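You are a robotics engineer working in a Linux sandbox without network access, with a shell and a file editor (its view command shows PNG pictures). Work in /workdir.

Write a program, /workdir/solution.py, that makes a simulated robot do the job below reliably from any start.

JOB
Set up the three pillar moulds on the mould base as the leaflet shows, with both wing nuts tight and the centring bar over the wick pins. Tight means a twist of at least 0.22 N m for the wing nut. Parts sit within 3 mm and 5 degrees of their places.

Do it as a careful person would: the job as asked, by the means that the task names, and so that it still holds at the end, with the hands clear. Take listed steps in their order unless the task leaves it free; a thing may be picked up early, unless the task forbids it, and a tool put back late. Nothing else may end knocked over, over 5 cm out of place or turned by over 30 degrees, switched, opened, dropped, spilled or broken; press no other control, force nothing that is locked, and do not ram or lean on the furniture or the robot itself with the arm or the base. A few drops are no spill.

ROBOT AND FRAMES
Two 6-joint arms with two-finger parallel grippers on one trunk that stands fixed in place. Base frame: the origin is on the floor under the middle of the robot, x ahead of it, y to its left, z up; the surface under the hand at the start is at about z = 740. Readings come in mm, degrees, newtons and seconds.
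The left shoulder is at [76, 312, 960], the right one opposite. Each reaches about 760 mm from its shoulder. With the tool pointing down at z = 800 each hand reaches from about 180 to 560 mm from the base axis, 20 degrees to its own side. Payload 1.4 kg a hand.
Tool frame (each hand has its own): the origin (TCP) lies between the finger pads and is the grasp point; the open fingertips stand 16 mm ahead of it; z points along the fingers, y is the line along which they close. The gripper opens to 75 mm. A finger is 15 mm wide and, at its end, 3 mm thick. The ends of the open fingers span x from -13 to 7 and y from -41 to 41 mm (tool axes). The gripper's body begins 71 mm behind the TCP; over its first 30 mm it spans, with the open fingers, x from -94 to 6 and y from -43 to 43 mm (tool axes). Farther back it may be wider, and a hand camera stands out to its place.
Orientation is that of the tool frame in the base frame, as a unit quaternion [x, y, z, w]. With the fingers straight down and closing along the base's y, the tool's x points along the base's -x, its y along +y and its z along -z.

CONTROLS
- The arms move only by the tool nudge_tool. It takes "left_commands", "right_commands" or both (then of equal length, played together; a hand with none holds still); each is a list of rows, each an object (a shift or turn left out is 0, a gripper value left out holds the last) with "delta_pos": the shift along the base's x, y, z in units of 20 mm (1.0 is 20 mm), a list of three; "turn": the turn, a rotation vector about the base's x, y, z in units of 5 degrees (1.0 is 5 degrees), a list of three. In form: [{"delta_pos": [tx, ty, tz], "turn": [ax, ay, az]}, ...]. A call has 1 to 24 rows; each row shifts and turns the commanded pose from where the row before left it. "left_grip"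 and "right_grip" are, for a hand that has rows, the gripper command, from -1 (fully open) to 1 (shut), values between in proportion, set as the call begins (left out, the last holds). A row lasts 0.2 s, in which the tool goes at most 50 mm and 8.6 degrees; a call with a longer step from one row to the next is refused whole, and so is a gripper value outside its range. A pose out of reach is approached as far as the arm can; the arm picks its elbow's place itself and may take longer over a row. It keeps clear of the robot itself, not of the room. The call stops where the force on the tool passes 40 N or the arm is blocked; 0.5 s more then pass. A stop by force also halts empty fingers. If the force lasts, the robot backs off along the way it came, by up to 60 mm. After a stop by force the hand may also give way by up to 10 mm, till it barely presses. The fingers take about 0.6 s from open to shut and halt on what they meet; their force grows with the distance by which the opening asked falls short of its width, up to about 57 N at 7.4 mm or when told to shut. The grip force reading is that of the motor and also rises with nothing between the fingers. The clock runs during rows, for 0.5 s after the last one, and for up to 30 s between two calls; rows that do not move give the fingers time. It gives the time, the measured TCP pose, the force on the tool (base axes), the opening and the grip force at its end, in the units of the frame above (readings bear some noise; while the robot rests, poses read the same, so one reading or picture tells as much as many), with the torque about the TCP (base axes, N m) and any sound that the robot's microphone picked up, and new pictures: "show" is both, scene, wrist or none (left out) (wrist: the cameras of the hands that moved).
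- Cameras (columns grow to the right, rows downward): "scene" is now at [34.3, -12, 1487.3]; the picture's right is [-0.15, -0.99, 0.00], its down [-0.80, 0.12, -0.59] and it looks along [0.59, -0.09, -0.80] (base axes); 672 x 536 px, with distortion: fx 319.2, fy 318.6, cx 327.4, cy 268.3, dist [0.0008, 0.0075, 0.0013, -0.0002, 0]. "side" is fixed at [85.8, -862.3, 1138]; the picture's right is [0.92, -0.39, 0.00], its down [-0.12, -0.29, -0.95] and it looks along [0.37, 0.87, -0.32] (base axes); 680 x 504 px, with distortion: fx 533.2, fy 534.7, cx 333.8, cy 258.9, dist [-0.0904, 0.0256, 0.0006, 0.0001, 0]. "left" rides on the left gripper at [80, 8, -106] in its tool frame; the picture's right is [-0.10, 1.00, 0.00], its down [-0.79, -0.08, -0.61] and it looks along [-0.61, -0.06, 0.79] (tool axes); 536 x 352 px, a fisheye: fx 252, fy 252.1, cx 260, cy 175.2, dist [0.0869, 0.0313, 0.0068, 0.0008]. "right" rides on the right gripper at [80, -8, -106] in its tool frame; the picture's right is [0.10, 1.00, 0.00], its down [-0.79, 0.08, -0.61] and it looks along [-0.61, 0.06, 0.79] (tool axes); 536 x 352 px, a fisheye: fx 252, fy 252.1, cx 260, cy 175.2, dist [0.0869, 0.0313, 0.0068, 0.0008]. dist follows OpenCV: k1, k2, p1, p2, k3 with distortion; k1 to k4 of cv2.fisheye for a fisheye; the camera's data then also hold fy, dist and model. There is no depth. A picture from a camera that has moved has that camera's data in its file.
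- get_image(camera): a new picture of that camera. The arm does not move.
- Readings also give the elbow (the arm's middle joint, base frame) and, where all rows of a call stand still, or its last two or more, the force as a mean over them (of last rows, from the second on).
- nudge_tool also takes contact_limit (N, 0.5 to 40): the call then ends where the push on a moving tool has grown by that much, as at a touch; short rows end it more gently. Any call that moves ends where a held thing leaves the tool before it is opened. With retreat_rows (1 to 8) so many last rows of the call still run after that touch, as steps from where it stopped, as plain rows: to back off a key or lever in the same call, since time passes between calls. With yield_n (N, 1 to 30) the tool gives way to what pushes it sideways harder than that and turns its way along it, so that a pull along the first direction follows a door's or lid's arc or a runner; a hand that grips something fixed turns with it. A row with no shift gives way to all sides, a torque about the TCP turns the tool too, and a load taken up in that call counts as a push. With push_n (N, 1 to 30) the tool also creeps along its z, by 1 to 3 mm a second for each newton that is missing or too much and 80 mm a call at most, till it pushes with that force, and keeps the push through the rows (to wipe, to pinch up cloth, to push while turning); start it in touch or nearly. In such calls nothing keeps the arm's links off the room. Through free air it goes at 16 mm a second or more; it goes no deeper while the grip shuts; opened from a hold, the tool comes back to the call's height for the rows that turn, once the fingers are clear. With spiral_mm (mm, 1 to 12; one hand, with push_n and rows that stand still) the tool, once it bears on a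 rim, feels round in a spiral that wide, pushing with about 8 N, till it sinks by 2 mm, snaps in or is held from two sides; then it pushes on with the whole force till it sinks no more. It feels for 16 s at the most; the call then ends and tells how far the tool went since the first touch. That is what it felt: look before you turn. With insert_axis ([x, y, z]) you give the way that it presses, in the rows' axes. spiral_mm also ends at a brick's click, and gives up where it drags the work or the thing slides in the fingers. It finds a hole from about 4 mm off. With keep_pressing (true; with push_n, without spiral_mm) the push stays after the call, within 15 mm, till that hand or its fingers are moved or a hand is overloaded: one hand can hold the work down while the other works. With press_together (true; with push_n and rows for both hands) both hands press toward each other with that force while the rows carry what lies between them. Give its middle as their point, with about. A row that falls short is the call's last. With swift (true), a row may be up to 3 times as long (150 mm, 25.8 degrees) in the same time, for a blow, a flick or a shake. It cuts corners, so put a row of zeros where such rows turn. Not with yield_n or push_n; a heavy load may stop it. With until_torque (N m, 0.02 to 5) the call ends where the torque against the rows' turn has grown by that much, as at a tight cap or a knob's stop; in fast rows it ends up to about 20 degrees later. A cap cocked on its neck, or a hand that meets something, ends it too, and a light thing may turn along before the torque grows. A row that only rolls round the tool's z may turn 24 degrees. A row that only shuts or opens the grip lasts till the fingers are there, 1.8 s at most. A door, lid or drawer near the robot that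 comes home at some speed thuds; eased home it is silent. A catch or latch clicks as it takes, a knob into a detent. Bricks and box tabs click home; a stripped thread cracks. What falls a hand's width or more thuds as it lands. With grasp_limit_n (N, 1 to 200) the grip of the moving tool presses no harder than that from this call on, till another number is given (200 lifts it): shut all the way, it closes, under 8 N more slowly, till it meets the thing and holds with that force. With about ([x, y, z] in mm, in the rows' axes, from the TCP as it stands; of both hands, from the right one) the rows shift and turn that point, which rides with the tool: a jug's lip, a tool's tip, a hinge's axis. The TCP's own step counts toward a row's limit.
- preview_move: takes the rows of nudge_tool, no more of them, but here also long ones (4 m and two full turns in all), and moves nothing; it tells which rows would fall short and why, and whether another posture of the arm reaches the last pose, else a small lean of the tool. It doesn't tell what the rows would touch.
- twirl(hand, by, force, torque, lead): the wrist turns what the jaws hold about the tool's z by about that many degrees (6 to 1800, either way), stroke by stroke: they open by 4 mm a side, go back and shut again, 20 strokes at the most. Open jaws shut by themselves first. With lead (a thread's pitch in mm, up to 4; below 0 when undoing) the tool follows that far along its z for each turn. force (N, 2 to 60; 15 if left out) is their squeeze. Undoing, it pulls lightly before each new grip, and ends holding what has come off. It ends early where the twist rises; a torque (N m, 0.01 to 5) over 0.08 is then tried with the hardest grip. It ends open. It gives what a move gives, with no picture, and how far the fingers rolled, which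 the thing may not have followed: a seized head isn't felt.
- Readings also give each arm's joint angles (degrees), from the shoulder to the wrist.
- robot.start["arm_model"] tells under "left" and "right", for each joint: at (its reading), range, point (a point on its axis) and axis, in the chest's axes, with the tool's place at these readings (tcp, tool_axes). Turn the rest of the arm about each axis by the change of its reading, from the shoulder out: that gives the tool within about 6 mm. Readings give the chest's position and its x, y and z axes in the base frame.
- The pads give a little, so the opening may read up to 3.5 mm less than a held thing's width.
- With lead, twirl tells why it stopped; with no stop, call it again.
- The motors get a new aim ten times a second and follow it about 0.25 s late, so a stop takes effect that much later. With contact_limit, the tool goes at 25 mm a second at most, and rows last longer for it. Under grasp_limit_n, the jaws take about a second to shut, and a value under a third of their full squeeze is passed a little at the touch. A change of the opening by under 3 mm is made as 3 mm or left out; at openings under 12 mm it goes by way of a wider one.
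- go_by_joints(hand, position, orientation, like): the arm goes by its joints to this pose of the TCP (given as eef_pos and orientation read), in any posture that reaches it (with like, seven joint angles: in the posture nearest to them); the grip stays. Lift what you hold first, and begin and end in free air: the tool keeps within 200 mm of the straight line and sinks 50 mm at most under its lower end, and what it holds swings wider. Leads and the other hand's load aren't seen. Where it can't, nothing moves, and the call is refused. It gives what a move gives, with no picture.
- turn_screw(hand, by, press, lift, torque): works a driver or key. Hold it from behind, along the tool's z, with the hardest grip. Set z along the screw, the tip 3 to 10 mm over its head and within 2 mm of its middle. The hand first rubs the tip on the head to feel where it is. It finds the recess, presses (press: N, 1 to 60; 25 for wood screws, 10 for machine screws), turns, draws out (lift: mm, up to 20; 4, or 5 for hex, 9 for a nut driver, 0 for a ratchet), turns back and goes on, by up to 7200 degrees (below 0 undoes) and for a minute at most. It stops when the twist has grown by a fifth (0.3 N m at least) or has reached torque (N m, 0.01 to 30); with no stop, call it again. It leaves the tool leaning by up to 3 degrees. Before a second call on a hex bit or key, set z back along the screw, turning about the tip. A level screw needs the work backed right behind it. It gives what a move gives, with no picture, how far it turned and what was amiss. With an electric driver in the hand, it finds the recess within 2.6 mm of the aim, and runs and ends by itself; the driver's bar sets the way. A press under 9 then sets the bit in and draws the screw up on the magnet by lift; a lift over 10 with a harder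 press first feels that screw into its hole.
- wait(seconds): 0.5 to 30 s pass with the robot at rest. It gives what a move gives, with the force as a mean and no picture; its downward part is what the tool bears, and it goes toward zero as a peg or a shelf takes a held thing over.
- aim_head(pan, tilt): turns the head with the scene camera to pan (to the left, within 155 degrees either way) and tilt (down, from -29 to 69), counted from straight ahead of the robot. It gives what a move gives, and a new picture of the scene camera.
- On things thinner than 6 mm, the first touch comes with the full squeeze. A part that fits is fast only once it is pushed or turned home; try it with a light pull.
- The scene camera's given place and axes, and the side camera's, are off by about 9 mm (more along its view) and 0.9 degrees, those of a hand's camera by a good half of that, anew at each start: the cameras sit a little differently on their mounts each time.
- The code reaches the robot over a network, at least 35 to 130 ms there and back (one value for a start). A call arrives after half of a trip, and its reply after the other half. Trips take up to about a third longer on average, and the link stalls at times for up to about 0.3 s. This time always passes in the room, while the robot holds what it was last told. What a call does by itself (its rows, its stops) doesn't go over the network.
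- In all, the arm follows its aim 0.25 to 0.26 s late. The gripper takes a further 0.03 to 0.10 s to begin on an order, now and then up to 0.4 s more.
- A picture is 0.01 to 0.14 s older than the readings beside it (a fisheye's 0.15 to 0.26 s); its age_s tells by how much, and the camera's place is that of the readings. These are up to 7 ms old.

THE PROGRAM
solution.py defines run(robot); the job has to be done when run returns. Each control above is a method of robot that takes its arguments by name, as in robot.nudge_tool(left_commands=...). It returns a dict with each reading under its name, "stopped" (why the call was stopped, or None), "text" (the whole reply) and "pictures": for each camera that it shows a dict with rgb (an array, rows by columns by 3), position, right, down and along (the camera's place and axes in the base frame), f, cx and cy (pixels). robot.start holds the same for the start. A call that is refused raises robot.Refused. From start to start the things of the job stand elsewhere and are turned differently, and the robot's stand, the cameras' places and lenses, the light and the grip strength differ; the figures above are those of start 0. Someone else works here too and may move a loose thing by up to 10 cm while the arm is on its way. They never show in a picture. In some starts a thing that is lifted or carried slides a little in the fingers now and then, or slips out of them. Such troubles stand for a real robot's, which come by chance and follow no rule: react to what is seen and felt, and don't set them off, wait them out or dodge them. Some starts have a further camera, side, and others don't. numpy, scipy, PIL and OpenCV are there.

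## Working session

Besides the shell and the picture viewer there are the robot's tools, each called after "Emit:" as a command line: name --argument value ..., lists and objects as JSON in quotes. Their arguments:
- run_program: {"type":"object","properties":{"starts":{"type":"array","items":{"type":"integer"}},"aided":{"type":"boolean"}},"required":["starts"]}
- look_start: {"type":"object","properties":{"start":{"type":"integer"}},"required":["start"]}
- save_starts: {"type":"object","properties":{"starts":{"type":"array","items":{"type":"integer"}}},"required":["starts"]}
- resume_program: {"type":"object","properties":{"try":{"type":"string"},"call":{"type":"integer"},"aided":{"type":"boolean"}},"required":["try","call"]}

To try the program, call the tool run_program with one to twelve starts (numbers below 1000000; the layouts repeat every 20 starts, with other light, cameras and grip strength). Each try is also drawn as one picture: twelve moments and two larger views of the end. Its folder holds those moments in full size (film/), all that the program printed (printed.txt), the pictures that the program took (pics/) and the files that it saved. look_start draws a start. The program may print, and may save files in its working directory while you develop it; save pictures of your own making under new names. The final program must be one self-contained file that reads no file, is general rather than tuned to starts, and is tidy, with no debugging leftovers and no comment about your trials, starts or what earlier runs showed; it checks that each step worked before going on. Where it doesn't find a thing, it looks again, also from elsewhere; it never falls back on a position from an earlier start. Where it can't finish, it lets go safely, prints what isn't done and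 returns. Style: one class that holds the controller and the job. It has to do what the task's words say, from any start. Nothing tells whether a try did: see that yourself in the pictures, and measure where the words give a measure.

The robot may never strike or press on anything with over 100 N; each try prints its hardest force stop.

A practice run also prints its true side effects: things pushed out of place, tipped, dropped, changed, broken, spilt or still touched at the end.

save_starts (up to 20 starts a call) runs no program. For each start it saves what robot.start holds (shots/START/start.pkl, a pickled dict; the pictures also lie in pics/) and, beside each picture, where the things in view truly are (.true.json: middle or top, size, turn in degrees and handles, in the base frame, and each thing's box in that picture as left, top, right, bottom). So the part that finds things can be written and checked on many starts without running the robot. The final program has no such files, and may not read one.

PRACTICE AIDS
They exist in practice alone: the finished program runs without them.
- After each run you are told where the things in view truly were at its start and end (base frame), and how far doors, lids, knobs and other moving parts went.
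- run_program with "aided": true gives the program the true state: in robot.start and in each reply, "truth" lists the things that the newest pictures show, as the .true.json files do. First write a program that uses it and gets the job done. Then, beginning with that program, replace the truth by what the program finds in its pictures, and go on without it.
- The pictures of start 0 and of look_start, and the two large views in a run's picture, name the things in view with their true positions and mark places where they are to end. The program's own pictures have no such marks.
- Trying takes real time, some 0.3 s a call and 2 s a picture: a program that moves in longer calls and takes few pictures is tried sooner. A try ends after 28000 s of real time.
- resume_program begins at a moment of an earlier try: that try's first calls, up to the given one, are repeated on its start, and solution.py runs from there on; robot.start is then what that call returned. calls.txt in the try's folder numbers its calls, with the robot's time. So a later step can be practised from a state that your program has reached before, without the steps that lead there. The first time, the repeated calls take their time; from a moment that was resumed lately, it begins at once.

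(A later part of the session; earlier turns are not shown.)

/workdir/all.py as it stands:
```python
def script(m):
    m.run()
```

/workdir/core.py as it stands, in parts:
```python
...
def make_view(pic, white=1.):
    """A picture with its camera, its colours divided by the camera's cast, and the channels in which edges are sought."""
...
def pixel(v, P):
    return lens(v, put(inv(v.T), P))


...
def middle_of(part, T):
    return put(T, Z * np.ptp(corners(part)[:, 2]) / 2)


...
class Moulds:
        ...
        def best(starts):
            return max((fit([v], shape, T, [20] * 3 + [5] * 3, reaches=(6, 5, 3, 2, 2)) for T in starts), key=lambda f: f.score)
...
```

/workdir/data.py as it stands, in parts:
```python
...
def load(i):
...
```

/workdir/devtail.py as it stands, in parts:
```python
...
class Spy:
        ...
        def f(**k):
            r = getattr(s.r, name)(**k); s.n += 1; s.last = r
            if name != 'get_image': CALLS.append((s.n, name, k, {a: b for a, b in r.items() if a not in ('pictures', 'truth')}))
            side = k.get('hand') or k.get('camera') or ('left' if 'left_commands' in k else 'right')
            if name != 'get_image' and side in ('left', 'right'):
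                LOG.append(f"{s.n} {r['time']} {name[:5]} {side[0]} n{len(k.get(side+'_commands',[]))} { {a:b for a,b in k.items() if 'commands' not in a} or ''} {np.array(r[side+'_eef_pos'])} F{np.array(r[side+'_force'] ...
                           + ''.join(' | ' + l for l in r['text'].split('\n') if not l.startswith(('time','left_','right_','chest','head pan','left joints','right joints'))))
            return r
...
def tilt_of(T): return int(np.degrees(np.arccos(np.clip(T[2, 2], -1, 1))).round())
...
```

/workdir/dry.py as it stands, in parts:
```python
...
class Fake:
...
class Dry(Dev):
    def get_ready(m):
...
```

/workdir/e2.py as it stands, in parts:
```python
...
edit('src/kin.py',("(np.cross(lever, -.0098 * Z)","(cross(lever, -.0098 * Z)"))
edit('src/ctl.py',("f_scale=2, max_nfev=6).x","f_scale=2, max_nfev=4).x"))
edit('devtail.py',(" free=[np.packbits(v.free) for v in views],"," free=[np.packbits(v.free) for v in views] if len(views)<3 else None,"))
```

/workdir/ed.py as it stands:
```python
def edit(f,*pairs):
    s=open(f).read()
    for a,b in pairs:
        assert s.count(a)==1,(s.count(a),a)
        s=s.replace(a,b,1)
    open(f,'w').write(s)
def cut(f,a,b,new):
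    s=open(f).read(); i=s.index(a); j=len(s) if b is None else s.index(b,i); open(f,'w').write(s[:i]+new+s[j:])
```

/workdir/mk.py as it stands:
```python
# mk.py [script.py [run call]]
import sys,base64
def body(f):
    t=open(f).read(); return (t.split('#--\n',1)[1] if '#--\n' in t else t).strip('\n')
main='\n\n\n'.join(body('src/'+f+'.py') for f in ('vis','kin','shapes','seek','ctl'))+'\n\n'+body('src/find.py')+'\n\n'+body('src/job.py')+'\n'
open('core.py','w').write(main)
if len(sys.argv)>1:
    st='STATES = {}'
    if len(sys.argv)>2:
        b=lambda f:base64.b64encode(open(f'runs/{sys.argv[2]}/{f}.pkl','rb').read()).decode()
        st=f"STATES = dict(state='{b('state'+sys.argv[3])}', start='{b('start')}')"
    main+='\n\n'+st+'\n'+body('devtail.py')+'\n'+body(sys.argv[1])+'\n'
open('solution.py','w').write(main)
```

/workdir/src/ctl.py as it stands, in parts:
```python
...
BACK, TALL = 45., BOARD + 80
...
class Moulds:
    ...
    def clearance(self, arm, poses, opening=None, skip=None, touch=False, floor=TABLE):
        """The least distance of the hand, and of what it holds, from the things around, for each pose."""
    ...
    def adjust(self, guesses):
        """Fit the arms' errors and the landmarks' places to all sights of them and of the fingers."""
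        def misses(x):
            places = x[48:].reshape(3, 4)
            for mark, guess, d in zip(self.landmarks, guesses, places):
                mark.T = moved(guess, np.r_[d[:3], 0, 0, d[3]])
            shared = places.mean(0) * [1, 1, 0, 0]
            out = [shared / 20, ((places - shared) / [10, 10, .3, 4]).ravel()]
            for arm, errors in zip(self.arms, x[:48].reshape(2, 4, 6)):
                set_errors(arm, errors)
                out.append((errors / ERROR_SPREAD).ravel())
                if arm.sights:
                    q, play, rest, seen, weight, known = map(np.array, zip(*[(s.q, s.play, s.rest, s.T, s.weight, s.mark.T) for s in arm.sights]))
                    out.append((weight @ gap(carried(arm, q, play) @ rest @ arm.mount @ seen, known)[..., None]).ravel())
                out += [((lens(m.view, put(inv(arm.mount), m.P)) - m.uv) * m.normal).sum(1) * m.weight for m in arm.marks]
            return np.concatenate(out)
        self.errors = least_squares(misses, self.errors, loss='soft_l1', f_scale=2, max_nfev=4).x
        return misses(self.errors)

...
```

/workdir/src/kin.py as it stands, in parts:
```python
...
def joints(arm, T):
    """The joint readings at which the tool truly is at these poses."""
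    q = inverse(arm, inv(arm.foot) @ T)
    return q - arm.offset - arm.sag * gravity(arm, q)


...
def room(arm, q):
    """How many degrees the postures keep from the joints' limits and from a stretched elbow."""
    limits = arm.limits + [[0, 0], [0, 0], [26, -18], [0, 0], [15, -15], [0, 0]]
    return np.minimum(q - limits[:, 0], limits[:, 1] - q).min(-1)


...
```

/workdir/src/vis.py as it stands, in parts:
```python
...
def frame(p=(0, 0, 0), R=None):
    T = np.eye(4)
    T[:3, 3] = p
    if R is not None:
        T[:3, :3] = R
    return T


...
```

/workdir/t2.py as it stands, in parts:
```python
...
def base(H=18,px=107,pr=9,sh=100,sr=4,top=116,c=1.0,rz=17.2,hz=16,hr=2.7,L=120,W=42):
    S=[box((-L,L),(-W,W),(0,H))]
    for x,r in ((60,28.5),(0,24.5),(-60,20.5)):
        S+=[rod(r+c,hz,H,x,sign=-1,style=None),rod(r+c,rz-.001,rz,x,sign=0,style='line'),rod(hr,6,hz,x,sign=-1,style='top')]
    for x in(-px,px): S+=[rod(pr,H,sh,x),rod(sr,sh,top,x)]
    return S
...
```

```bash
cd /workdir; cat d10.py; cat data.py; cat layouts.txt | head -30 | cut -c1-250
```

```text
from d4 import *
import core
_f=core.fit; SC=[]
def fit(views,shape,T,doubt,*a,**k):
    f=_f(views,shape,T,doubt,*a,**k)
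    if doubt[0]==9 or k.get('slack')==1: SC.append(f'{f.score:.2f}/{f.seen:.0f}')
    return f
core.fit=fit
_c=Moulds.candidate; CAND=[]
def cand(self,thing,T,views):
    f=_c(self,thing,T,views); CAND.append((thing,f)); return f
Moulds.candidate=cand
for i in map(int,sys.argv[1:]):
    SC.clear(); CAND.clear(); D,m,_=bench(i); t0=time.time(); g=lambda n:[t for t in D['truth'] if t['name']==n][0]; st=D['state']
    shift=np.mean([s[0][:3,3]-t.T[:3,3] for t,s in zip(m.landmarks,st['things'])],0)
    for t in m.furniture: t.T=frame(shift)@t.T
    for t,(T,_,_) in zip(m.landmarks,st['things']): t.T=T
    for a,d in zip(m.arms,st['arms']): vars(a).update({k:v for k,v in d.items() if k in('mount','offset','sag','foot','stand')})
    Q={s:[x for x in D['snaps'] if x['side']==s][-5:] for s in('left','right')}
    def travel(arm,T,margin=0):
        s=m.cur=Q[arm.side].pop(0); arm.q,arm.play=s['q'],s['play']; m.now={**m.now,arm.side+'_eef_pos':s['read'][:3,3],arm.side+'_orientation':Rotation.from_matrix(s['read'][:3,:3]).as_quat(),arm.side+'_opening':75}
    m.travel=travel; m.park=lambda a:None; m.outlooks=lambda *a:range(5)
    m.robot.get_image=lambda camera:{'pictures':{camera:{**D['start']['pictures'][camera],'rgb':m.cur['rgb']}}}
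    before=[t.T for t in m.furniture]; m.survey(False)
    for p in m.parts: p.worth=0
    off=m.base.T[:2,3]-g('mould base')['centre'][:2]
    print(i,round(time.time()-t0),*SC,'leaf',(put(m.furniture[0].T,96.5*X)[:2]-off-g('mould leaflet')['centre'][:2]).round(),int(wrap(angle(Z,X,m.furniture[0].T[:3,0])-g('mould leaflet')['yaw'],90)),'tray',gap(m.furniture[1].T,before[1])[[0,1,5]].round(),report(m,D).replace(' 0.00',''),flush=True)
    if os.environ.get('V'):
        for th,f in sorted(CAND,key=lambda c:-c[1].worth):
            if th.kind in os.environ['V'] and f.worth>.5:
                c=middle_of(th,f.T); t=[t for t in D['truth'] if t['name'].replace('mould ','')==th.name][0]
                near=min((x for x in m.things if x.T is not None and x.kind!=th.kind),key=lambda x:distance(x,c[None])[0])
                print('    ',th.name,'w%.2f s%.2f n%d'%(f.worth,f.score,f.seen),c.round(),'e',np.linalg.norm(c-t['centre']).round(),near.name,distance(near,c[None]).round())
# offline access to the calibration runs 030/031
import sys,glob,os,pickle,importlib.util,base64
sys.path.insert(0,'/workdir/src')
import numpy as np, cv2
np.set_printoptions(precision=1,suppress=True,linewidth=200)
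def rundir(i): return glob.glob(f'/workdir/runs/03[01]_start{i}')[0]
def files(d):
    fs=sorted((f for f in glob.glob(f'{d}/pics/*.png') if not os.path.basename(f).startswith('000') and 'scene' not in f and 'side' not in f),key=lambda f:int(os.path.basename(f).split('_')[0]))
    return fs
def load(i):
    d=rundir(i); P=lambda n:pickle.load(open(f'{d}/{n}.pkl','rb'))
    snaps=P('snaps')
    for s,f in zip(snaps,files(d)): s['rgb']=cv2.imread(f)[...,::-1].copy()
    st=P('start')
    for c,p in st['pictures'].items(): p['rgb']=cv2.imread(f'{d}/pics/000_{c}.png')[...,::-1].copy()
    tr={}
    for L in [P('scene')['truth']]+[s['truth'] for s in snaps]:
        for t in L or []: tr[t['name'],tuple(t['centre'])]=t
    return dict(start=st,scene=P('scene'),scene2=P('scene2'),snaps=snaps,state=pickle.load(open(glob.glob(f'{d}/state*.pkl')[0],'rb')),truth=list(tr.values()))
== start 0 ['left', 'right', 'scene', 'side']
  black bag          [140.0, 815.0, 949.0] None yaw None tilt None None
  centring bar       [410.0, -443.0, 764.0] [152.0, 16.0, 12.0] yaw -1.0 tilt 0 [758.0, 770.0]
  clamp board        [410.0, -345.0, 749.0] [220.0, 260.0, 18.0] yaw -90.0 tilt 0 [740.0, 758.0]
  clamp plate        [410.0, -371.0, 761.0] [236.0, 56.0, 6.0] yaw 0.0 tilt 0 [758.0, 764.0]
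  large mould tube   [408.0, 257.0, 789.0] [49.0, 49.0, 80.0] yaw -85.0 tilt 0 [749.0, 829.0]
  large seal         [328.0, 187.0, 755.0] [57.0, 57.0, 13.0] yaw 122.0 tilt 0 [749.0, 762.0]
  medium mould tube  [470.0, 360.0, 761.0] [41.0, 41.0, 80.0] yaw -179.0 tilt 90 [740.0, 781.0]
  medium seal        [301.0, 93.0, 755.0] [49.0, 49.0, 13.0] yaw -111.0 tilt 22 [737.0, 773.0]
  mould base         [400.0, -120.0, 798.0] [240.0, 84.0, 116.0] yaw -178.0 tilt 0 [740.0, 856.0]
  small mould tube   [396.0, 46.0, 757.0] [33.0, 33.0, 80.0] yaw -2.0 tilt 90 [733.0, 780.0]
  small seal         [549.0, 208.0, 753.0] [41.0, 41.0, 13.0] yaw -70.0 tilt 19 [738.0, 768.0]
  wick pin           [501.0, 135.0, 814.0] [4.0, 4.0, 126.0] yaw -90.0 tilt 1 [751.0, 877.0]
  wick pin           [501.0, 274.0, 814.0] [4.0, 4.0, 126.0] yaw -90.0 tilt 1 [751.0, 877.0]
  wick pin           [502.0, 204.0, 814.0] [4.0, 4.0, 126.0] yaw -90.0 tilt 1 [751.0, 877.0]
  wing nut           [423.0, -222.0, 748.0] [39.0, 15.0, 20.0] yaw 66.0 tilt 92 [735.0, 761.0]
  wing nut           [521.0, -255.0, 755.0] [39.0, 15.0, 20.0] yaw 103.0 tilt 116 [744.0, 766.0]
== start 1 ['left', 'right', 'scene', 'side']
  black bag          [140.0, 766.0, 949.0] None yaw None tilt None None
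  centring bar       [390.0, -549.0, 746.0] [152.0, 16.0, 12.0] yaw -169.0 tilt 0 [740.0, 752.0]
  clamp board        [410.0, -395.0, 749.0] [220.0, 260.0, 18.0] yaw -90.0 tilt 0 [740.0, 758.0]
  clamp plate        [410.0, -421.0, 761.0] [236.0, 56.0, 6.0] yaw 0.0 tilt 0 [758.0, 764.0]
  large mould tube   [474.0, 181.0, 789.0] [49.0, 49.0, 80.0] yaw 33.0 tilt 0 [749.0, 829.0]
  large seal         [311.0, 246.0, 755.0] [57.0, 57.0, 13.0] yaw 29.0 tilt 0 [749.0, 762.0]
  medium mould tube  [381.0, 174.0, 789.0] [41.0, 41.0, 80.0] yaw 97.0 tilt 0 [749.0, 829.0]
  medium seal        [338.0, 63.0, 755.0] [49.0, 49.0, 13.0] yaw 87.0 tilt 0 [749.0, 762.0]
  mould base         [382.0, -100.0, 798.0] [240.0, 84.0, 116.0] yaw 148.0 tilt 0 [740.0, 856.0]
  small mould tube   [485.0, 94.0, 789.0] [33.0, 33.0, 80.0] yaw -42.0 tilt 0 [749.0, 829.0]
  small seal         [303.0, 169.0, 753.0] [41.0, 41.0, 13.0] yaw 103.0 tilt 19 [739.0, 766.0]
  wick pin           [530.0, 248.0, 814.0] [4.0, 4.0, 126.0] yaw -87.0 tilt 1 [751.0, 877.0]
```

```bash
cd /workdir; cat > e3.py <<'E'
from ed import *
edit('src/ctl.py',("f_scale=2, max_nfev=4).x","f_scale=2, max_nfev=7).x"))
E
python e3.py; python mk.py all.py; python d8.py 0 1 2 3; python dry.py 5 7 9 10 12 16 2>&1 | uniq -c | cut -c1-250
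```

```text
0 26 ['sssssbbbbbbbbbb', 'cccccbbbbbbbbbb'] rev 2.47 [-0.3  0.5  0. ] [-0.5  0.4  0. ] [0.1 0.4 0.1] leaf [5. 4.] tray [ 236. -225.]
1 26 ['sssssbbbbbbbbbb', 'cccccbbbbbbbbbb'] rev -2.40 [-1.2 -0.1 -0. ] [-1.2 -0.3 -0.1] [-1.4 -0.1 -0. ] leaf [-3. -1.] tray [ 222. -210.]
2 26 ['sssssbbbbbbbbbb', 'cccccbbbbbbbbbb'] rev -2.31 [-0.5  0.3  0. ] [-0.6  0.4  0. ] [-0.3  0.5  0. ] leaf [-4. -1.] tray [ 225. -216.]
3 27 ['sssssbbbbbbbbbb', 'cccccbbbbbbbbbb'] rev -1.86 [3.2 2.4 0.1] [2.6 2.5 0.1] [3.8 2.5 0.1] leaf [22.  7.] tray [ 221. -211.]
     12 small tube: no grasp is in reach
      1 Cannot go on: the small tube could not be set up
      1 Not done: small tube not in place, clamp plate not in place, wing nut not in place, wing nut not in place, centring bar not in place, wing nut not tight, wing nut not tight
      1 5 62 298 524 0 sel:l2.4 sem:l2.1 ses:r2.5 pil:l6.0 pim:l6.1 pis:l8.2 tul:r2.5 tum:l2.6
     12 centring bar: no grasp is in reach
      1 Cannot go on: the centring bar could not be set up
      1 Not done: centring bar not in place
      1 7 48 597 1073 0 sel:r2.9 sem:l2.9 ses:l3.3 pil:l7.3 pim:l7.4 pis:l7.8 tul:r3.6 tum:l8.4 tus:l11.1* tus:r2.1 plc:r5.1 nuw:r11.5* nuw:r1.5 nuw:r12.3* nuw:r1.2
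     12 small tube: no grasp is in reach
      1 Cannot go on: the small tube could not be set up
      1 Not done: small tube not in place, clamp plate not in place, wing nut not in place, wing nut not in place, centring bar not in place, wing nut not tight, wing nut not tight
      1 9 49 309 551 0 sel:r3.2 sem:r2.1 ses:r2.4 pil:r8.9 pim:r10.4 pis:r12.8 tul:r2.4 tum:r5.3
     12 large tube: no grasp is in reach
      1 Cannot go on: the large tube could not be set up
      1 Not done: large tube not in place, medium tube not in place, small tube not in place, clamp plate not in place, wing nut not in place, wing nut not in place, centring bar not in place, wing nut not tight, wing nut not tight
      1 10 42 238 445 0 sel:r2.2 sem:r2.7 ses:r4.0 pil:r11.0 pim:l9.8 pis:l8.5
     12 wing nut: no grasp is in reach
      1 Cannot go on: the wing nut could not be set up
      1 Not done: wing nut not in place, centring bar not in place, wing nut not tight, wing nut not tight
      1 12 48 459 816 0 sel:r3.5 sem:r2.3 ses:l3.7 pil:r9.6 pim:l11.3 pis:l9.8 tul:r3.0 tum:l10.2* tum:r2.1 tus:r2.3 plc:r6.1 nuw:r13.0* nuw:r7.0* nuw:r1.6
     12 wing nut: no grasp is in reach
      1 Cannot go on: the wing nut could not be set up
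      1 Not done: wing nut not in place, centring bar not in place, wing nut not tight, wing nut not tight
      1 16 67 475 829 0 sel:l2.6 sem:r2.2 ses:r2.7 pil:l5.8 pim:l5.9 pis:l7.0 tul:l10.0* tul:l2.1 tum:l2.7 tus:l10.4* tus:r2.2 plc:r4.7 nuw:r13.3* nuw:r8.1* nuw:r1.8
```

```bash
cd /workdir; python - <<'E'
from data import *
for i in range(20):
    D=load(i); T=D['truth']; f=lambda t:f"{t['centre'][0]:.0f},{t['centre'][1]:.0f},{t['centre'][2]:.0f} y{t['yaw']:.0f} t{t['tilt']}"
    g=lambda n:[t for t in T if t['name']==n]
    print(i,'B',f(g('mould base')[0]),'| N',' ; '.join(f(t) for t in g('wing nut')),'| bar',f(g('centring bar')[0]),'| T',' ; '.join(t['name'][0]+' '+f(t) for t in T if 'tube' in t['name'] and t['tilt']>20))
E
```

```text
0 B 400,-120,798 y-178 t0 | N 423,-222,748 y66 t92 ; 521,-255,755 y103 t116 | bar 410,-443,764 y-1 t0 | T s 396,46,757 y-2 t90 ; m 470,360,761 y-179 t90
1 B 382,-100,798 y148 t0 | N 311,-320,755 y90 t116 ; 401,-361,755 y-157 t116 | bar 390,-549,746 y-169 t0 | T 
2 B 405,-63,798 y175 t0 | N 405,-272,749 y4 t80 ; 538,-348,755 y-99 t116 | bar 463,-561,751 y87 t4 | T 
3 B 484,-177,798 y148 t0 | N 396,-319,746 y-158 t116 ; 456,-396,755 y33 t116 | bar 516,-635,746 y30 t0 | T m 553,270,761 y-3 t90
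4 B 435,-111,798 y39 t0 | N 402,-328,755 y60 t116 ; 313,-278,749 y75 t87 | bar 357,-512,753 y20 t13 | T s 324,-6,757 y0 t90
5 B 396,-34,798 y171 t0 | N 393,-303,755 y-48 t116 ; 558,-260,750 y-87 t0 | bar 419,-509,751 y-107 t4 | T s 582,165,777 y180 t53
6 B 517,-85,798 y100 t0 | N 377,-303,755 y-64 t116 ; 367,-249,754 y-165 t137 | bar 480,-490,751 y34 t6 | T 
7 B 376,-114,798 y-149 t0 | N 287,-341,755 y-5 t116 ; 406,-290,755 y45 t116 | bar 404,-539,752 y94 t5 | T s 279,-17,757 y-180 t90 ; m 376,334,761 y176 t90
8 B 353,-206,798 y178 t0 | N 396,-360,755 y-115 t116 ; 296,-332,750 y16 t74 | bar 271,-585,746 y-167 t0 | T 
9 B 441,-280,798 y-178 t0 | N 319,-454,748 y-63 t135 ; 367,-390,754 y105 t137 | bar 420,-662,756 y105 t7 | T s 578,214,757 y-7 t90
10 B 478,-157,798 y-70 t0 | N 493,-350,755 y-150 t116 ; 614,-534,755 y-110 t116 | bar 448,-604,746 y153 t0 | T m 466,272,761 y-177 t90 ; l 698,77,765 y87 t90
11 B 427,-111,798 y159 t0 | N 404,-253,755 y99 t116 ; 555,-282,755 y-161 t116 | bar 366,-447,760 y-178 t8 | T s 647,216,757 y-88 t90 ; m 447,45,761 y-177 t90
12 B 482,-173,798 y16 t0 | N 372,-347,755 y-79 t116 ; 604,-365,746 y-78 t95 | bar 420,-614,746 y-161 t0 | T m 665,138,761 y103 t90
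13 B 326,-75,798 y59 t0 | N 259,-278,755 y-28 t116 ; 429,-224,748 y-167 t138 | bar 309,-486,751 y28 t7 | T s 551,276,757 y93 t90
14 B 395,-113,798 y-30 t0 | N 493,-313,755 y-87 t116 ; 356,-306,755 y-152 t116 | bar 364,-527,752 y-143 t7 | T m 601,177,761 y94 t90
15 B 455,-118,798 y-29 t0 | N 383,-347,755 y-130 t116 ; 540,-337,755 y74 t116 | bar 496,-546,752 y115 t5 | T s 591,332,757 y166 t90
16 B 351,-32,798 y103 t0 | N 491,-243,755 y65 t116 ; 483,-175,750 y-131 t119 | bar 346,-445,746 y25 t0 | T s 458,410,757 y-177 t90 ; l 605,313,765 y85 t90
17 B 481,-36,798 y20 t0 | N 407,-190,755 y-51 t95 ; 353,-214,755 y85 t116 | bar 415,-473,746 y-131 t0 | T l 351,84,765 y-9 t90
18 B 412,-57,798 y168 t0 | N 522,-253,755 y-179 t116 ; 442,-174,748 y-80 t91 | bar 382,-444,752 y-126 t5 | T m 419,428,761 y-172 t90
19 B 441,77,798 y8 t0 | N 335,-142,755 y-60 t116 ; 491,-201,755 y102 t116 | bar 351,-372,753 y43 t7 | T s 590,264,757 y-89 t90 ; m 588,331,761 y-96 t90
```

```bash
cd /workdir; cat > m1.py <<'E'
from data import *
from core import *
def crop(i,name,k=0):
    D=load(i); t=[t for t in D['truth'] if t['name']==name][k]; c=np.array(t['centre'],float); best=[]
    for s in D['snaps']:
        v=make_view({**D['start']['pictures'][s['side']],'rgb':s['rgb']}); v.T=s['T']; uv=pixel(v,c); d=np.linalg.norm(v.T[:3,3]-c)
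        if 70<uv[0]<466 and 50<uv[1]<250: best.append((d,uv,s['rgb']))
    best.sort(key=lambda b:b[0]); out=[]
    for d,uv,rgb in (best*2)[:2]:
        M=np.array([[2.2,0,150-2.2*uv[0]],[0,2.2,130-2.2*uv[1]]]); im=cv2.warpAffine(rgb,M,(300,260),flags=cv2.INTER_CUBIC); cv2.putText(im,f'{i} {name}',(3,14),0,.45,(255,0,0),1); out.append(im)
    return np.vstack(out) if out else np.zeros((520,300,3),np.uint8)
L=[(5,'small mould tube'),(9,'small mould tube'),(10,'large mould tube'),(7,'centring bar'),(12,'wing nut',1),(16,'wing nut',1),(4,'wing nut',1),(8,'wing nut',1)]
I=[crop(*a) for a in L]
cv2.imwrite('v/hard.png',np.vstack([np.hstack(I[:4]),np.hstack(I[4:])])[...,::-1])
E
python m1.py
```

```text
(no output)
```

View /workdir/v/hard.png

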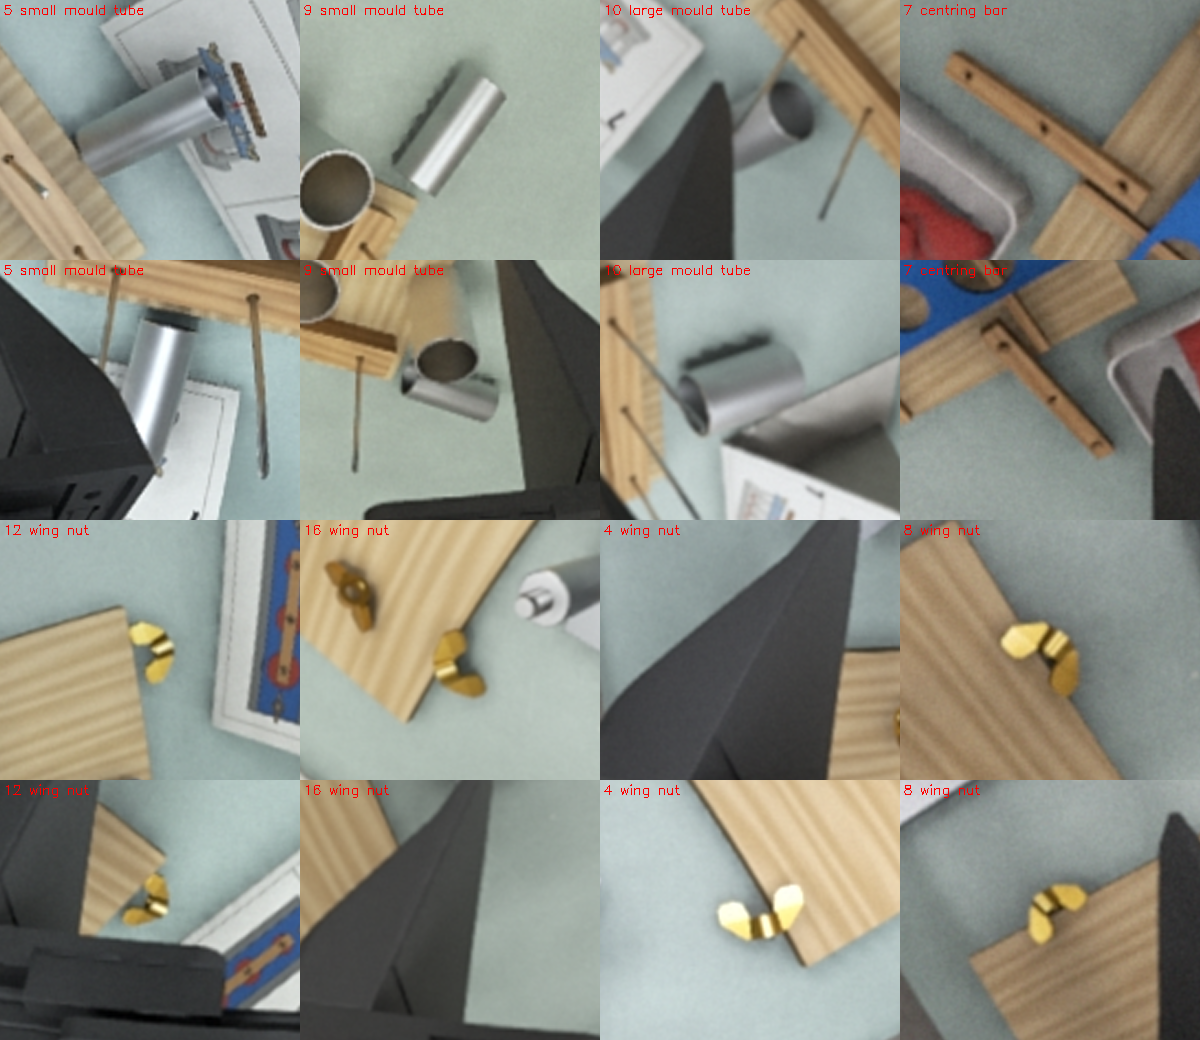

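```bash
cd /workdir; cat > why.py <<'E'
import sys; args=sys.argv[1:]; sys.argv=sys.argv[:1]
exec(open('dry.py').read().split("os.makedirs")[0])
def setup(i):
    D=load(i); m=Dry(Fake(D)); m.D=D; m.get_ready(); return m
def advance(m,part):
    for p in m.parts:
        if p is part: break
        p.T=m.base.T@p.home; p.seated=True
def why(m,part,n=4):
    rows=[]
    for arm in m.arms:
        for k,g in enumerate(part.grasps):
            P=part.T@part.same@g.T; P=P[(P[:,2,2]<-.05)&(abs(P[:,2,1])<.6)]
            for T in P:
                ways=np.array([T,T@frame(-BACK*Z),frame(30*Z)@T]); spare=room(arm,joints(arm,ways)).min()
                if spare>1:
                    o=min(75,g.width+16); free=m.clearance(arm,ways[:2],o,part,g.touch).min(); all_=m.things; who=[]
                    if free>-8:
                        m.things=[]; f0=m.clearance(arm,ways[:2],o,part,g.touch).min(); who=['table %.1f'%f0]*int(f0<1)
                        for t in all_:
                            m.things=[t]; f=m.clearance(arm,ways[:2],o,part,g.touch).min()
                            if f<min(1,f0): who.append('%s %.1f'%(t.name,f))
                        m.things=all_
                    rows.append((free,arm.side,k,180-tilt_of(T),int(np.degrees(np.arcsin(T[2,1]))),int(spare),who))
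    print(part.name,middle_of(part,part.T),tilt_of(part.T),len(rows))
    for r in sorted(rows,key=lambda r:-r[0])[:n]: print('   free %.1f %s g%d tilt %d side %d room %d'%r[:6],r[6])
if __name__=='__main__':
  for a in args:
    i,k=map(int,a.split(':')); m=setup(i); p=m.parts[k]; advance(m,p); print(i,end=' '); why(m,p)
E
python why.py 5:8 9:8 10:6 7:12 12:11 16:11 4:11 8:11 2:10
```

```text
5 small tube [580.3 167.1 777. ] 53 13
   free -9.6 left g11 tilt 31 side 0 room 39 []
   free -12.7 left g11 tilt 34 side -11 room 43 []
   free -13.5 left g11 tilt 34 side 11 room 27 []
   free -18.0 left g11 tilt 41 side -23 room 43 []
9 small tube [575.1 211.6 757. ] 90 24
   free -0.9 left g11 tilt 16 side 14 room 39 ['table -0.9']
   free -0.9 left g11 tilt 16 side -14 room 35 ['table -0.9']
   free -1.6 left g10 tilt 23 side 14 room 31 ['table -1.6']
   free -1.6 left g10 tilt 23 side -14 room 39 ['table -1.6']
10 large tube [684.3  76.1 765. ] 90 24
   free -15.1 left g0 tilt 50 side -30 room 38 []
   free -25.1 left g0 tilt 42 side 0 room 19 []
   free -26.3 left g1 tilt 59 side 29 room 26 []
   free -26.3 right g1 tilt 59 side 29 room 19 []
7 centring bar [ 403.9 -540.6  752. ] 0 15
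   free -2.3 right g4 tilt 42 side 0 room 33 ['clamp board -2.3', 'tray -1.9']
   free -2.4 right g3 tilt 30 side 0 room 44 ['clamp board -2.1', 'tray -2.4']
   free -4.2 right g2 tilt 15 side 0 room 50 ['clamp board -2.3', 'tray -4.2']
   free -4.3 right g10 tilt 15 side 0 room 2 ['clamp board -4.3', 'tray -2.6']
12 wing nut [ 604.6 -363.6  746. ] 95 2
   free -0.9 right g21 tilt 26 side 0 room 37 ['leaflet -0.9']
   free -8.9 right g20 tilt 21 side 0 room 25 []
16 wing nut [ 482.9 -175.8  750. ] 119 13
   free -0.1 right g16 tilt 12 side 0 room 15 ['clamp board -0.1']
   free -2.8 right g17 tilt 3 side 0 room 33 ['clamp board -0.6', 'clamp plate -2.8']
   free -15.7 right g9 tilt 3 side 0 room 1 []
   free -18.7 right g8 tilt 18 side 0 room 6 []
4 wing nut [ 313.2 -273.1  749. ] 87 7
   free 2.8 right g7 tilt 1 side 0 room 30 []
   free 2.4 right g6 tilt 6 side 0 room 35 []
   free 0.8 right g8 tilt 14 side 0 room 14 ['clamp board 0.8']
   free -16.5 right g5 tilt 39 side 0 room 3 []
8 wing nut [ 298.4 -333.   750. ] 74 19
   free 4.2 right g21 tilt 5 side 0 room 9 []
   free -4.6 right g20 tilt 0 side 0 room 11 ['large tube 0.9', 'clamp plate -4.6']
   free -5.1 right g5 tilt 26 side 0 room 36 ['clamp board -5.1']
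   free -7.1 right g6 tilt 7 side 0 room 16 ['clamp plate -7.1']
2 wing nut [ 398.1 -270.6  749. ] 80 19
   free 4.8 right g8 tilt 21 side 0 room 20 []
   free 4.7 right g18 tilt 21 side 0 room 42 []
   free 4.5 right g20 tilt 6 side 0 room 32 []
   free 4.5 right g21 tilt 11 side 0 room 28 []
```

```bash
cd /workdir; cat pins.py; python pins.py 032_start13 032_start3 032_start4 032_start8 | cut -c1-330; grep -n "TIPS" runs/032_start13/log.txt | cut -c1-250
```

```text
import sys,pickle,re,numpy as np
for run in sys.argv[1:]:
    S=pickle.load(open(f'runs/{run}/snaps.pkl','rb')); marks=[(int(m[2]),m[1]) for m in re.finditer(r'MARK (.*) call (\d+)',open(f'runs/{run}/log.txt').read())]
    last=None; print(run); out=[]
    for s in S:
        T=s['truth'] or []; b=[t for t in T if t['name']=='mould base']
        if not b: continue
        b=b[0]; a=np.radians(b['yaw']); row=[]
        for x,n in ((60,'large'),(0,'medium'),(-60,'small')):
            c=np.array(b['centre'][:2])+x*np.array([np.cos(a),np.sin(a)])
            p=[t for t in T if t['name']=='wick pin' and np.linalg.norm(t['centre'][:2]-c)<8 and t['centre'][2]<815]
            row.append(p and (p[0]['tilt'],*(p[0]['centre'][:2]-c).round().astype(int).tolist()))
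        if all(row[:1]) and (last is None or any(r and (not l or r[0]!=l[0]) for r,l in zip(row,last))):
            last=[r or l for r,l in zip(row,last or row)]; st=next((m[1] for m in marks if m[0]>=s['n']),'end')
            out.append(f"{s['n']} {st.split()[0][0]}{st.split()[-1][:3]} "+' '.join('%d(%d,%d)'%r if r else '-' for r in row))
    print(' | '.join(out))
032_start13
267 lpin 1(1,-1) - - | 312 mpin 1(1,-1) 2(1,-2) - | 352 spin 1(1,-1) 2(1,-2) 0(0,0) | 355 spin 1(1,-1) 2(1,-2) 2(-1,1) | 438 ltub 2(2,0) 2(1,-2) 2(-1,1) | 454 ltub 1(0,0) 2(1,-2) 3(-1,1) | 508 mtub 1(0,0) 0(0,0) 3(-1,1) | 570 stub 1(0,0) 0(0,0) 4(-3,2) | 1099 cbar 0(0,0) 0(0,0) 4(-3,2) | 1113 cbar 1(0,0) 0(0,0) 2(-2,0) | 1130 cb
032_start3
273 lpin 1(-1,-1) - - | 276 lpin 4(-3,0) - - | 317 mpin 4(-3,0) 3(-1,2) - | 357 spin 4(-3,0) 3(-1,2) 3(0,3) | 360 spin 4(-3,0) 3(-1,2) 4(0,4) | 461 mtub 4(-3,0) 1(-1,0) 4(0,4) | 656 wnut 3(-3,0) 1(-1,0) 3(-2,1) | 804 eend 4(-3,1) 1(-1,0) 3(-2,0)
032_start4
306 lpin 0(-1,1) - - | 342 mpin 0(-1,1) 0(0,1) - | 384 spin 0(-1,1) 0(0,0) 1(0,1) | 421 ltub 1(-1,1) 0(0,0) 1(0,2) | 522 stub 1(-1,1) 0(0,0) 2(-1,2) | 525 stub 1(-1,1) 0(0,0) 0(0,0)
032_start8
275 lpin 1(0,-1) - - | 318 mpin 1(0,-1) 1(0,-1) - | 363 spin 1(0,-1) 1(0,-1) 0(0,0) | 436 mtub 1(0,-1) 0(-1,-1) 0(0,0)
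2085:>> TIPS [ 1.  -1.5] [ 1.5 -0.5] [-4.5  3. ] [([292.0, -124.0, 808.0], 4), ([326.0, -75.0, 808.0], 0), ([357.0, -24.0, 808.0], 1)]
2124:>> TIPS [ 1. -2.] [ 1.5 -0.5] [-3. -1.] [([293.0, -126.0, 808.0], 2), ([326.0, -75.0, 808.0], 0), ([357.0, -24.0, 808.0], 1)]
2160:>> TIPS [ 0.  -2.5] [ 0.5 -1.5] [-5.  -2.5] [([292.0, -126.0, 808.0], 3), ([326.0, -75.0, 808.0], 0), ([357.0, -24.0, 808.0], 0)]
2199:>> TIPS [-1.  0.] [-1.5 -0.5] [ 3.5 -1.5] [([292.0, -126.0, 808.0], 3), ([326.0, -75.0, 808.0], 0), ([358.0, -24.0, 808.0], 0)]
```

```bash
cd /workdir; awk '/MARK wing nut call 1076/{f=1} f' runs/032_start13/log.txt | grep -v "fit#" | tail -75 | cut -c1-170
```

```text
1226 2239.9 nudge r n5  [309.3 -88.9 895.2] F[-0.7  0.6 -3.1] o15.5 
1227 2241.2 nudge r n3  [309.2 -94.1 900.1] F[-3.8 -1.3 -1.3] o15.5 
1228 2242.4 nudge r n3  [309.  -93.7 900. ] F[-1.5 -0.5  0. ] o15.5 
1229 2243.7 nudge r n3  [310.3 -93.2 899.5] F[-0.6  0.6  0.8] o15.5 
>> hover [ 0.3 -0.5 34.3 -0.2 -0.   0.2] [-0.6, 0.6, 0.8]
>> HOLD [-0.1  0.2 -1.4 -0.3  0.2 -0.7] ([324.0, -77.0, 889.0], 58, 1) ([327.0, -73.0, 882.0], 58.0, 13)
1231 2245.3 nudge r n3  [312.2 -92.2 897.9] F[0.2 1.5 0.2] o15.5 
1232 2246.6 nudge r n3  [311.8 -92.3 896.2] F[ 0.7  0.3 -0.5] o15.5 
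1233 2247.8 nudge r n3  [311.5 -92.6 896.4] F[ 1.3  1.3 -1. ] o15.5 
1234 2249.1 nudge r n3  [311.6 -92.8 896.2] F[-1.2 -0.7 -1.1] o15.5 
>> hover [ 1.5  0.6 31.3  0.2 -0.4 -0.2] [-1.2, -0.7, -1.1]
1235 2251.6 nudge r n9  [309.7 -92.1 880.4] F[1.1 0.8 2.1] o15.5 
1236 2253.4 nudge r n6  [311.5 -91.7 878.6] F[-0.4  0.6  6.8] o15.5 
1237 2255.1 nudge r n5  [311.4 -91.5 878.1] F[-0.9  0.7 10.6] o15.5 
1238 2256.7 nudge r n5  [311.7 -90.8 877.4] F[-2.7 -0.7 15.2] o15.5 
>> lower [ 2.7  1.7 12.8  0.7 -0.8 -0.4] [-2.7, -0.7, 15.2]
1239 2260.0 nudge r n13  [310.  -92.4 879. ] F[1.4 1.4 3.2] o15.5 
1240 2263.2 nudge r n13  [310.4 -92.7 878.8] F[1.2 1.5 2.4] o15.5 
1241 2264.5 nudge r n3  [310.  -92.2 879.4] F[1.1 1.5 0.6] o15.5 
>> press [-0.   1.1 14.4  0.3  0.3 -0.3] [1.1, 1.5, 0.6]
>> PUSH False [ 0.2  1.1 14.3  0.5  0.2 -0.3] [1.1, 1.5, 0.6]
>>   is ([327.0, -72.0, 863.0], 58.0, 12)
1243 2266.5 nudge r n5  [311.3 -90.6 891. ] F[ 1.2  2.1 -5.3] o15.5 
1244 2267.7 nudge r n3  [309.6 -92.1 897.1] F[ 1.5  1.6 -4.7] o15.5 
1245 2269.0 nudge r n3  [306.3 -96.4 909.1] F[ 1.7  1.4 -1.5] o15.5 
1246 2270.4 nudge r n4  [309.4 -93.6 900.2] F[-0.4  0.5  0.2] o15.5 
>> hover [-0.4 -0.9 34.9 -0.3 -0.3  0.1] [-0.4, 0.5, 0.2]
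>> HOLD [-0.1  0.2 -1.4 -0.3  0.2 -0.7] ([323.0, -78.0, 890.0], 58, 1) ([326.0, -74.0, 883.0], 58.0, 14)
1248 2272.1 nudge r n3  [311.3 -93.2 895. ] F[-1.   0.3 -0.3] o15.5 
1249 2273.3 nudge r n3  [311.8 -93.7 895.2] F[ 0.2  0.2 -0.7] o15.5 
1250 2274.6 nudge r n3  [313.7 -92.4 897.9] F[ 1.1  1.4 -0.2] o15.5 
1251 2275.8 nudge r n3  [312.1 -94.2 896.5] F[ 0.6  0.4 -0.3] o15.5 
>> hover [-0.3 -0.7 31.6  0.3 -0.  -0.1] [0.6, 0.4, -0.3]
1252 2278.3 nudge r n9  [312.5 -93.1 880.2] F[-0.1  0.2  2.3] o15.5 
1253 2280.2 nudge r n6  [313.2 -91.8 878.8] F[-0.7 -0.4  6.7] o15.5 
1254 2281.8 nudge r n5  [313.4 -91.4 878.2] F[-0.1 -0.9 11.6] o15.5 
1255 2283.5 nudge r n5  [312.9 -90.8 877.6] F[-1.  -1.5 15.8] o15.5 
>> lower [ 1.7  1.7 13.1  0.6 -0.8 -0. ] [-1.0, -1.5, 15.8]
1256 2286.7 nudge r n13  [313.  -93.4 878.3] F[ 0.4 -0.2  4. ] o15.5 
1257 2290.0 nudge r n13  [312.  -94.  878.6] F[0.5 0.  4. ] o15.5 
1258 2291.2 nudge r n3  [312.6 -94.2 879. ] F[0.1 0.3 0.7] o15.5 
>> press [ 0.3 -0.8 14.1  0.1  0.3  0. ] [0.1, 0.3, 0.7]
>> PUSH False [ 0.7 -0.5 14.   0.4  0.1  0.1] [0.1, 0.3, 0.7]
>>   is ([329.0, -74.0, 863.0], 58.0, 12)
1260 2293.2 nudge r n5  [310.6 -93.2 889.9] F[ 1.   0.8 -3.6] o15.5 
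1261 2294.7 nudge r n4  [311.2 -92.7 908.3] F[-0.1  0.2 -0.5] o15.5 
1262 2296.1 nudge r n4  [309.3 -94.5 901.5] F[0.  0.  0.6] o15.5 
1263 2297.4 nudge r n3  [310.4 -93.7 898. ] F[-0.3  0.4  0.5] o15.5 
>> hover [ 0.1 -0.3 32.7 -0.2 -0.  -0. ] [-0.3, 0.4, 0.5]
>> HOLD [-0.1  0.2 -1.4 -0.3  0.2 -0.7] ([324.0, -78.0, 887.0], 58, 1) ([327.0, -74.0, 882.0], 58.0, 12)
1265 2299.0 nudge r n3  [309.8 -91.6 896.7] F[ 0.5 -1.1  0.4] o15.5 
1266 2300.3 nudge r n3  [310.1 -90.8 895.3] F[1.4 0.2 0.3] o15.5 
1267 2301.5 nudge r n3  [309.5 -89.8 895.2] F[ 1.1  0.1 -0.9] o15.5 
1268 2302.8 nudge r n3  [308.9 -89.9 896.5] F[-0.9 -0.7  0. ] o15.5 
>> hover [-1.1  0.3 31.4 -0.1  0.3  0.1] [-0.9, -0.7, 0.0]
1269 2305.2 nudge r n9  [319.1 -82.4 889.8] F[ 0.8 -0.2  4.6] o15.5 
1270 2307.7 nudge r n9  [318.5 -82.3 883.3] F[-0.5 -1.2  7.4] o15.5 
1271 2309.9 nudge r n8  [315.4 -85.2 877. ] F[ 0.5  0.7 10.2] o15.5 
1272 2311.8 nudge r n6  [309.5 -90.8 867.6] F[0.7 0.4 6.3] o15.8 
1273 2313.3 nudge r n4  [309.9 -90.4 867.4] F[ 0.8  1.3 12.8] o15.5 
1274 2314.7 nudge r n4  [310.9 -90.9 867.2] F[ 1.2  0.4 14.5] o15.5 
>> lower [0.4 0.1 2.3 0.1 0.1 0.2] [1.2, 0.4, 14.5]
1275 2318.0 nudge r n13  [310.6 -89.4 868.5] F[ 1.3 -0.1  4.4] o15.5 
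1276 2321.3 nudge r n13  [310.3 -89.2 868.6] F[0.9 0.3 4. ] o15.5 
1277 2322.5 nudge r n3  [310.8 -88.9 869.1] F[-1.  -0.3  0.8] o15.5 
>> press [ 1.2  1.1  4.2 -0.3 -0.5  0.3] [-1.0, -0.3, 0.8]
>> PUSH True [ 1.7  1.4  4.2 -0.1 -0.9  0.1] [-1.0, -0.3, 0.8]
>>   is ([330.0, -69.0, 867.0], 58.0, 12)
1279 2323.9 nudge r n1 {'right_grip': 0.30666666666666664, 'grasp_limit_n': 200} [310.4 -88.1 869.2] F[-1.  -0.7 -0.1] o25.7 
1280 2325.9 nudge r n7  [303.4 -97.5 912.5] F[-0.7  0.4 -1.3] o25.7 
>> SEAT centring bar True ([324.0, -77.0, 855.0], 58, 0) ([331.0, -68.0, 866.0], 58.0, 11)
1282 2327.4 wait r n0 {'seconds': 0.5} [303.4 -97.5 912.6] F[-0.4  0.1 -1.6] o25.7 
== MARK centring bar call 1282 t 2327.4
1283 2328.9 nudge l n4  [174.5 301.1 989.3] F[ 1.4 -0.4  0.1] o48.8 
1284 2333.6 nudge r n20  [ 117.9 -398.7  990.3] F[ 0.3 -0.1  0.9] o25.7 
```

```bash
cd /workdir; awk '/MARK wing nut call 1076/{f=1} f' runs/032_start13/log.txt | grep -v "fit#" | grep -n "PLAN\|INSPECT\|HOLD\|PUSH\|is (\|lower" | cut -c1-170 | head -12; cat mont.py | head -20; python -c "
import pickle;print([n for n in pickle.load(open('runs/032_start13/picnums.pkl','rb')) if n>1076])"; ls runs/032_start13/pics | grep png | sort -n | tail -24 | tr '\n' ' '
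```

```text
110:>> INSPECT centring bar ([307.0, -489.0, 751.0], 27, 7) ([310.0, -487.0, 751.0], 27.0, 7)
111:>> PLAN centring bar right cost 4.9 final True grasp 2 [ 306.9 -488.7  744.9] [324.2 -77.3 848.6] tilts 19 15 0
125:>> HOLD [-0.3  0.3 -1.1 -0.3  0.1 -0.7] ([323.0, -79.0, 898.0], 59, 1) ([327.0, -74.0, 896.0], 59.0, 0)
130:>> HOLD [-0.1  0.2 -1.4 -0.3  0.2 -0.7] ([324.0, -77.0, 886.0], 58, 1) ([327.0, -72.0, 884.0], 58.0, 1)
138:>> lower [ 1.9  3.5 12.7  1.  -0.7  0.2] [-1.8, 0.2, 15.2]
143:>> PUSH False [ 1.3  3.5 14.5  0.3 -1.1  0. ] [0.8, 0.0, 0.5]
144:>>   is ([328.0, -70.0, 862.0], 58.0, 12)
150:>> HOLD [-0.1  0.2 -1.4 -0.3  0.2 -0.7] ([324.0, -77.0, 889.0], 58, 1) ([327.0, -73.0, 882.0], 58.0, 13)
160:>> lower [ 2.7  1.7 12.8  0.7 -0.8 -0.4] [-2.7, -0.7, 15.2]
165:>> PUSH False [ 0.2  1.1 14.3  0.5  0.2 -0.3] [1.1, 1.5, 0.6]
166:>>   is ([327.0, -72.0, 863.0], 58.0, 12)
172:>> HOLD [-0.1  0.2 -1.4 -0.3  0.2 -0.7] ([323.0, -78.0, 890.0], 58, 1) ([326.0, -74.0, 883.0], 58.0, 14)
import sys
from PIL import Image, ImageDraw
def mont(files,out,cols=3,scale=1.0,rot=False,crop=None):
    ims=[Image.open(f).convert('RGB') for f in files]
    if crop: ims=[i.crop(crop) for i in ims]
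    if rot: ims=[i.rotate(180) for i in ims]
    w=int(max(i.width for i in ims)*scale);h=int(max(i.height for i in ims)*scale)
    W=Image.new('RGB',(w*cols,h*((len(ims)+cols-1)//cols)))
    for k,i in enumerate(ims):
        j=i.resize((int(i.width*scale),int(i.height*scale)),Image.BICUBIC)
        ImageDraw.Draw(j).text((3,3),files[k].split('/')[-1],fill=(255,255,0))
        W.paste(j,((k%cols)*w,(k//cols)*h))
    W.save(out)
if __name__=='__main__':
    a=sys.argv[1:]
    o={};fs=[]
    for x in a:
        if '=' in x: k,v=x.split('='); o[k]=eval(v)
        else: fs.append(x)
    mont(fs[1:],fs[0],**o)
[1079, 1081, 1084, 1099, 1113, 1115, 1118, 1130, 1144, 1146, 1149, 1164, 1178, 1180, 1183, 1195, 1197, 1200, 1211, 1215, 1225, 1230, 1242, 1247, 1259, 1264, 1278, 1281]
1176_right.png 1178_right.png 1181_right.png 1194_right.png 1208_right.png 1210_right.png 1213_right.png 1228_right.png 1242_right.png 1244_right.png 1247_right.png 1260_right.png 1262_right.png 1265_right.png 1276_right.png 1280_right.png 1290_right.png 1295_right.png 1307_right.png 1312_right.png 1324_right.png 1329_right.png 1344_right.png 1347_right.png 
```

```bash
cd /workdir; P=runs/032_start13/pics; python mont.py v/bar.png $P/1260_right.png $P/1262_right.png $P/1290_right.png $P/1295_right.png $P/1307_right.png $P/1312_right.png cols=2 scale=1.3
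```

```text
(no output)
```

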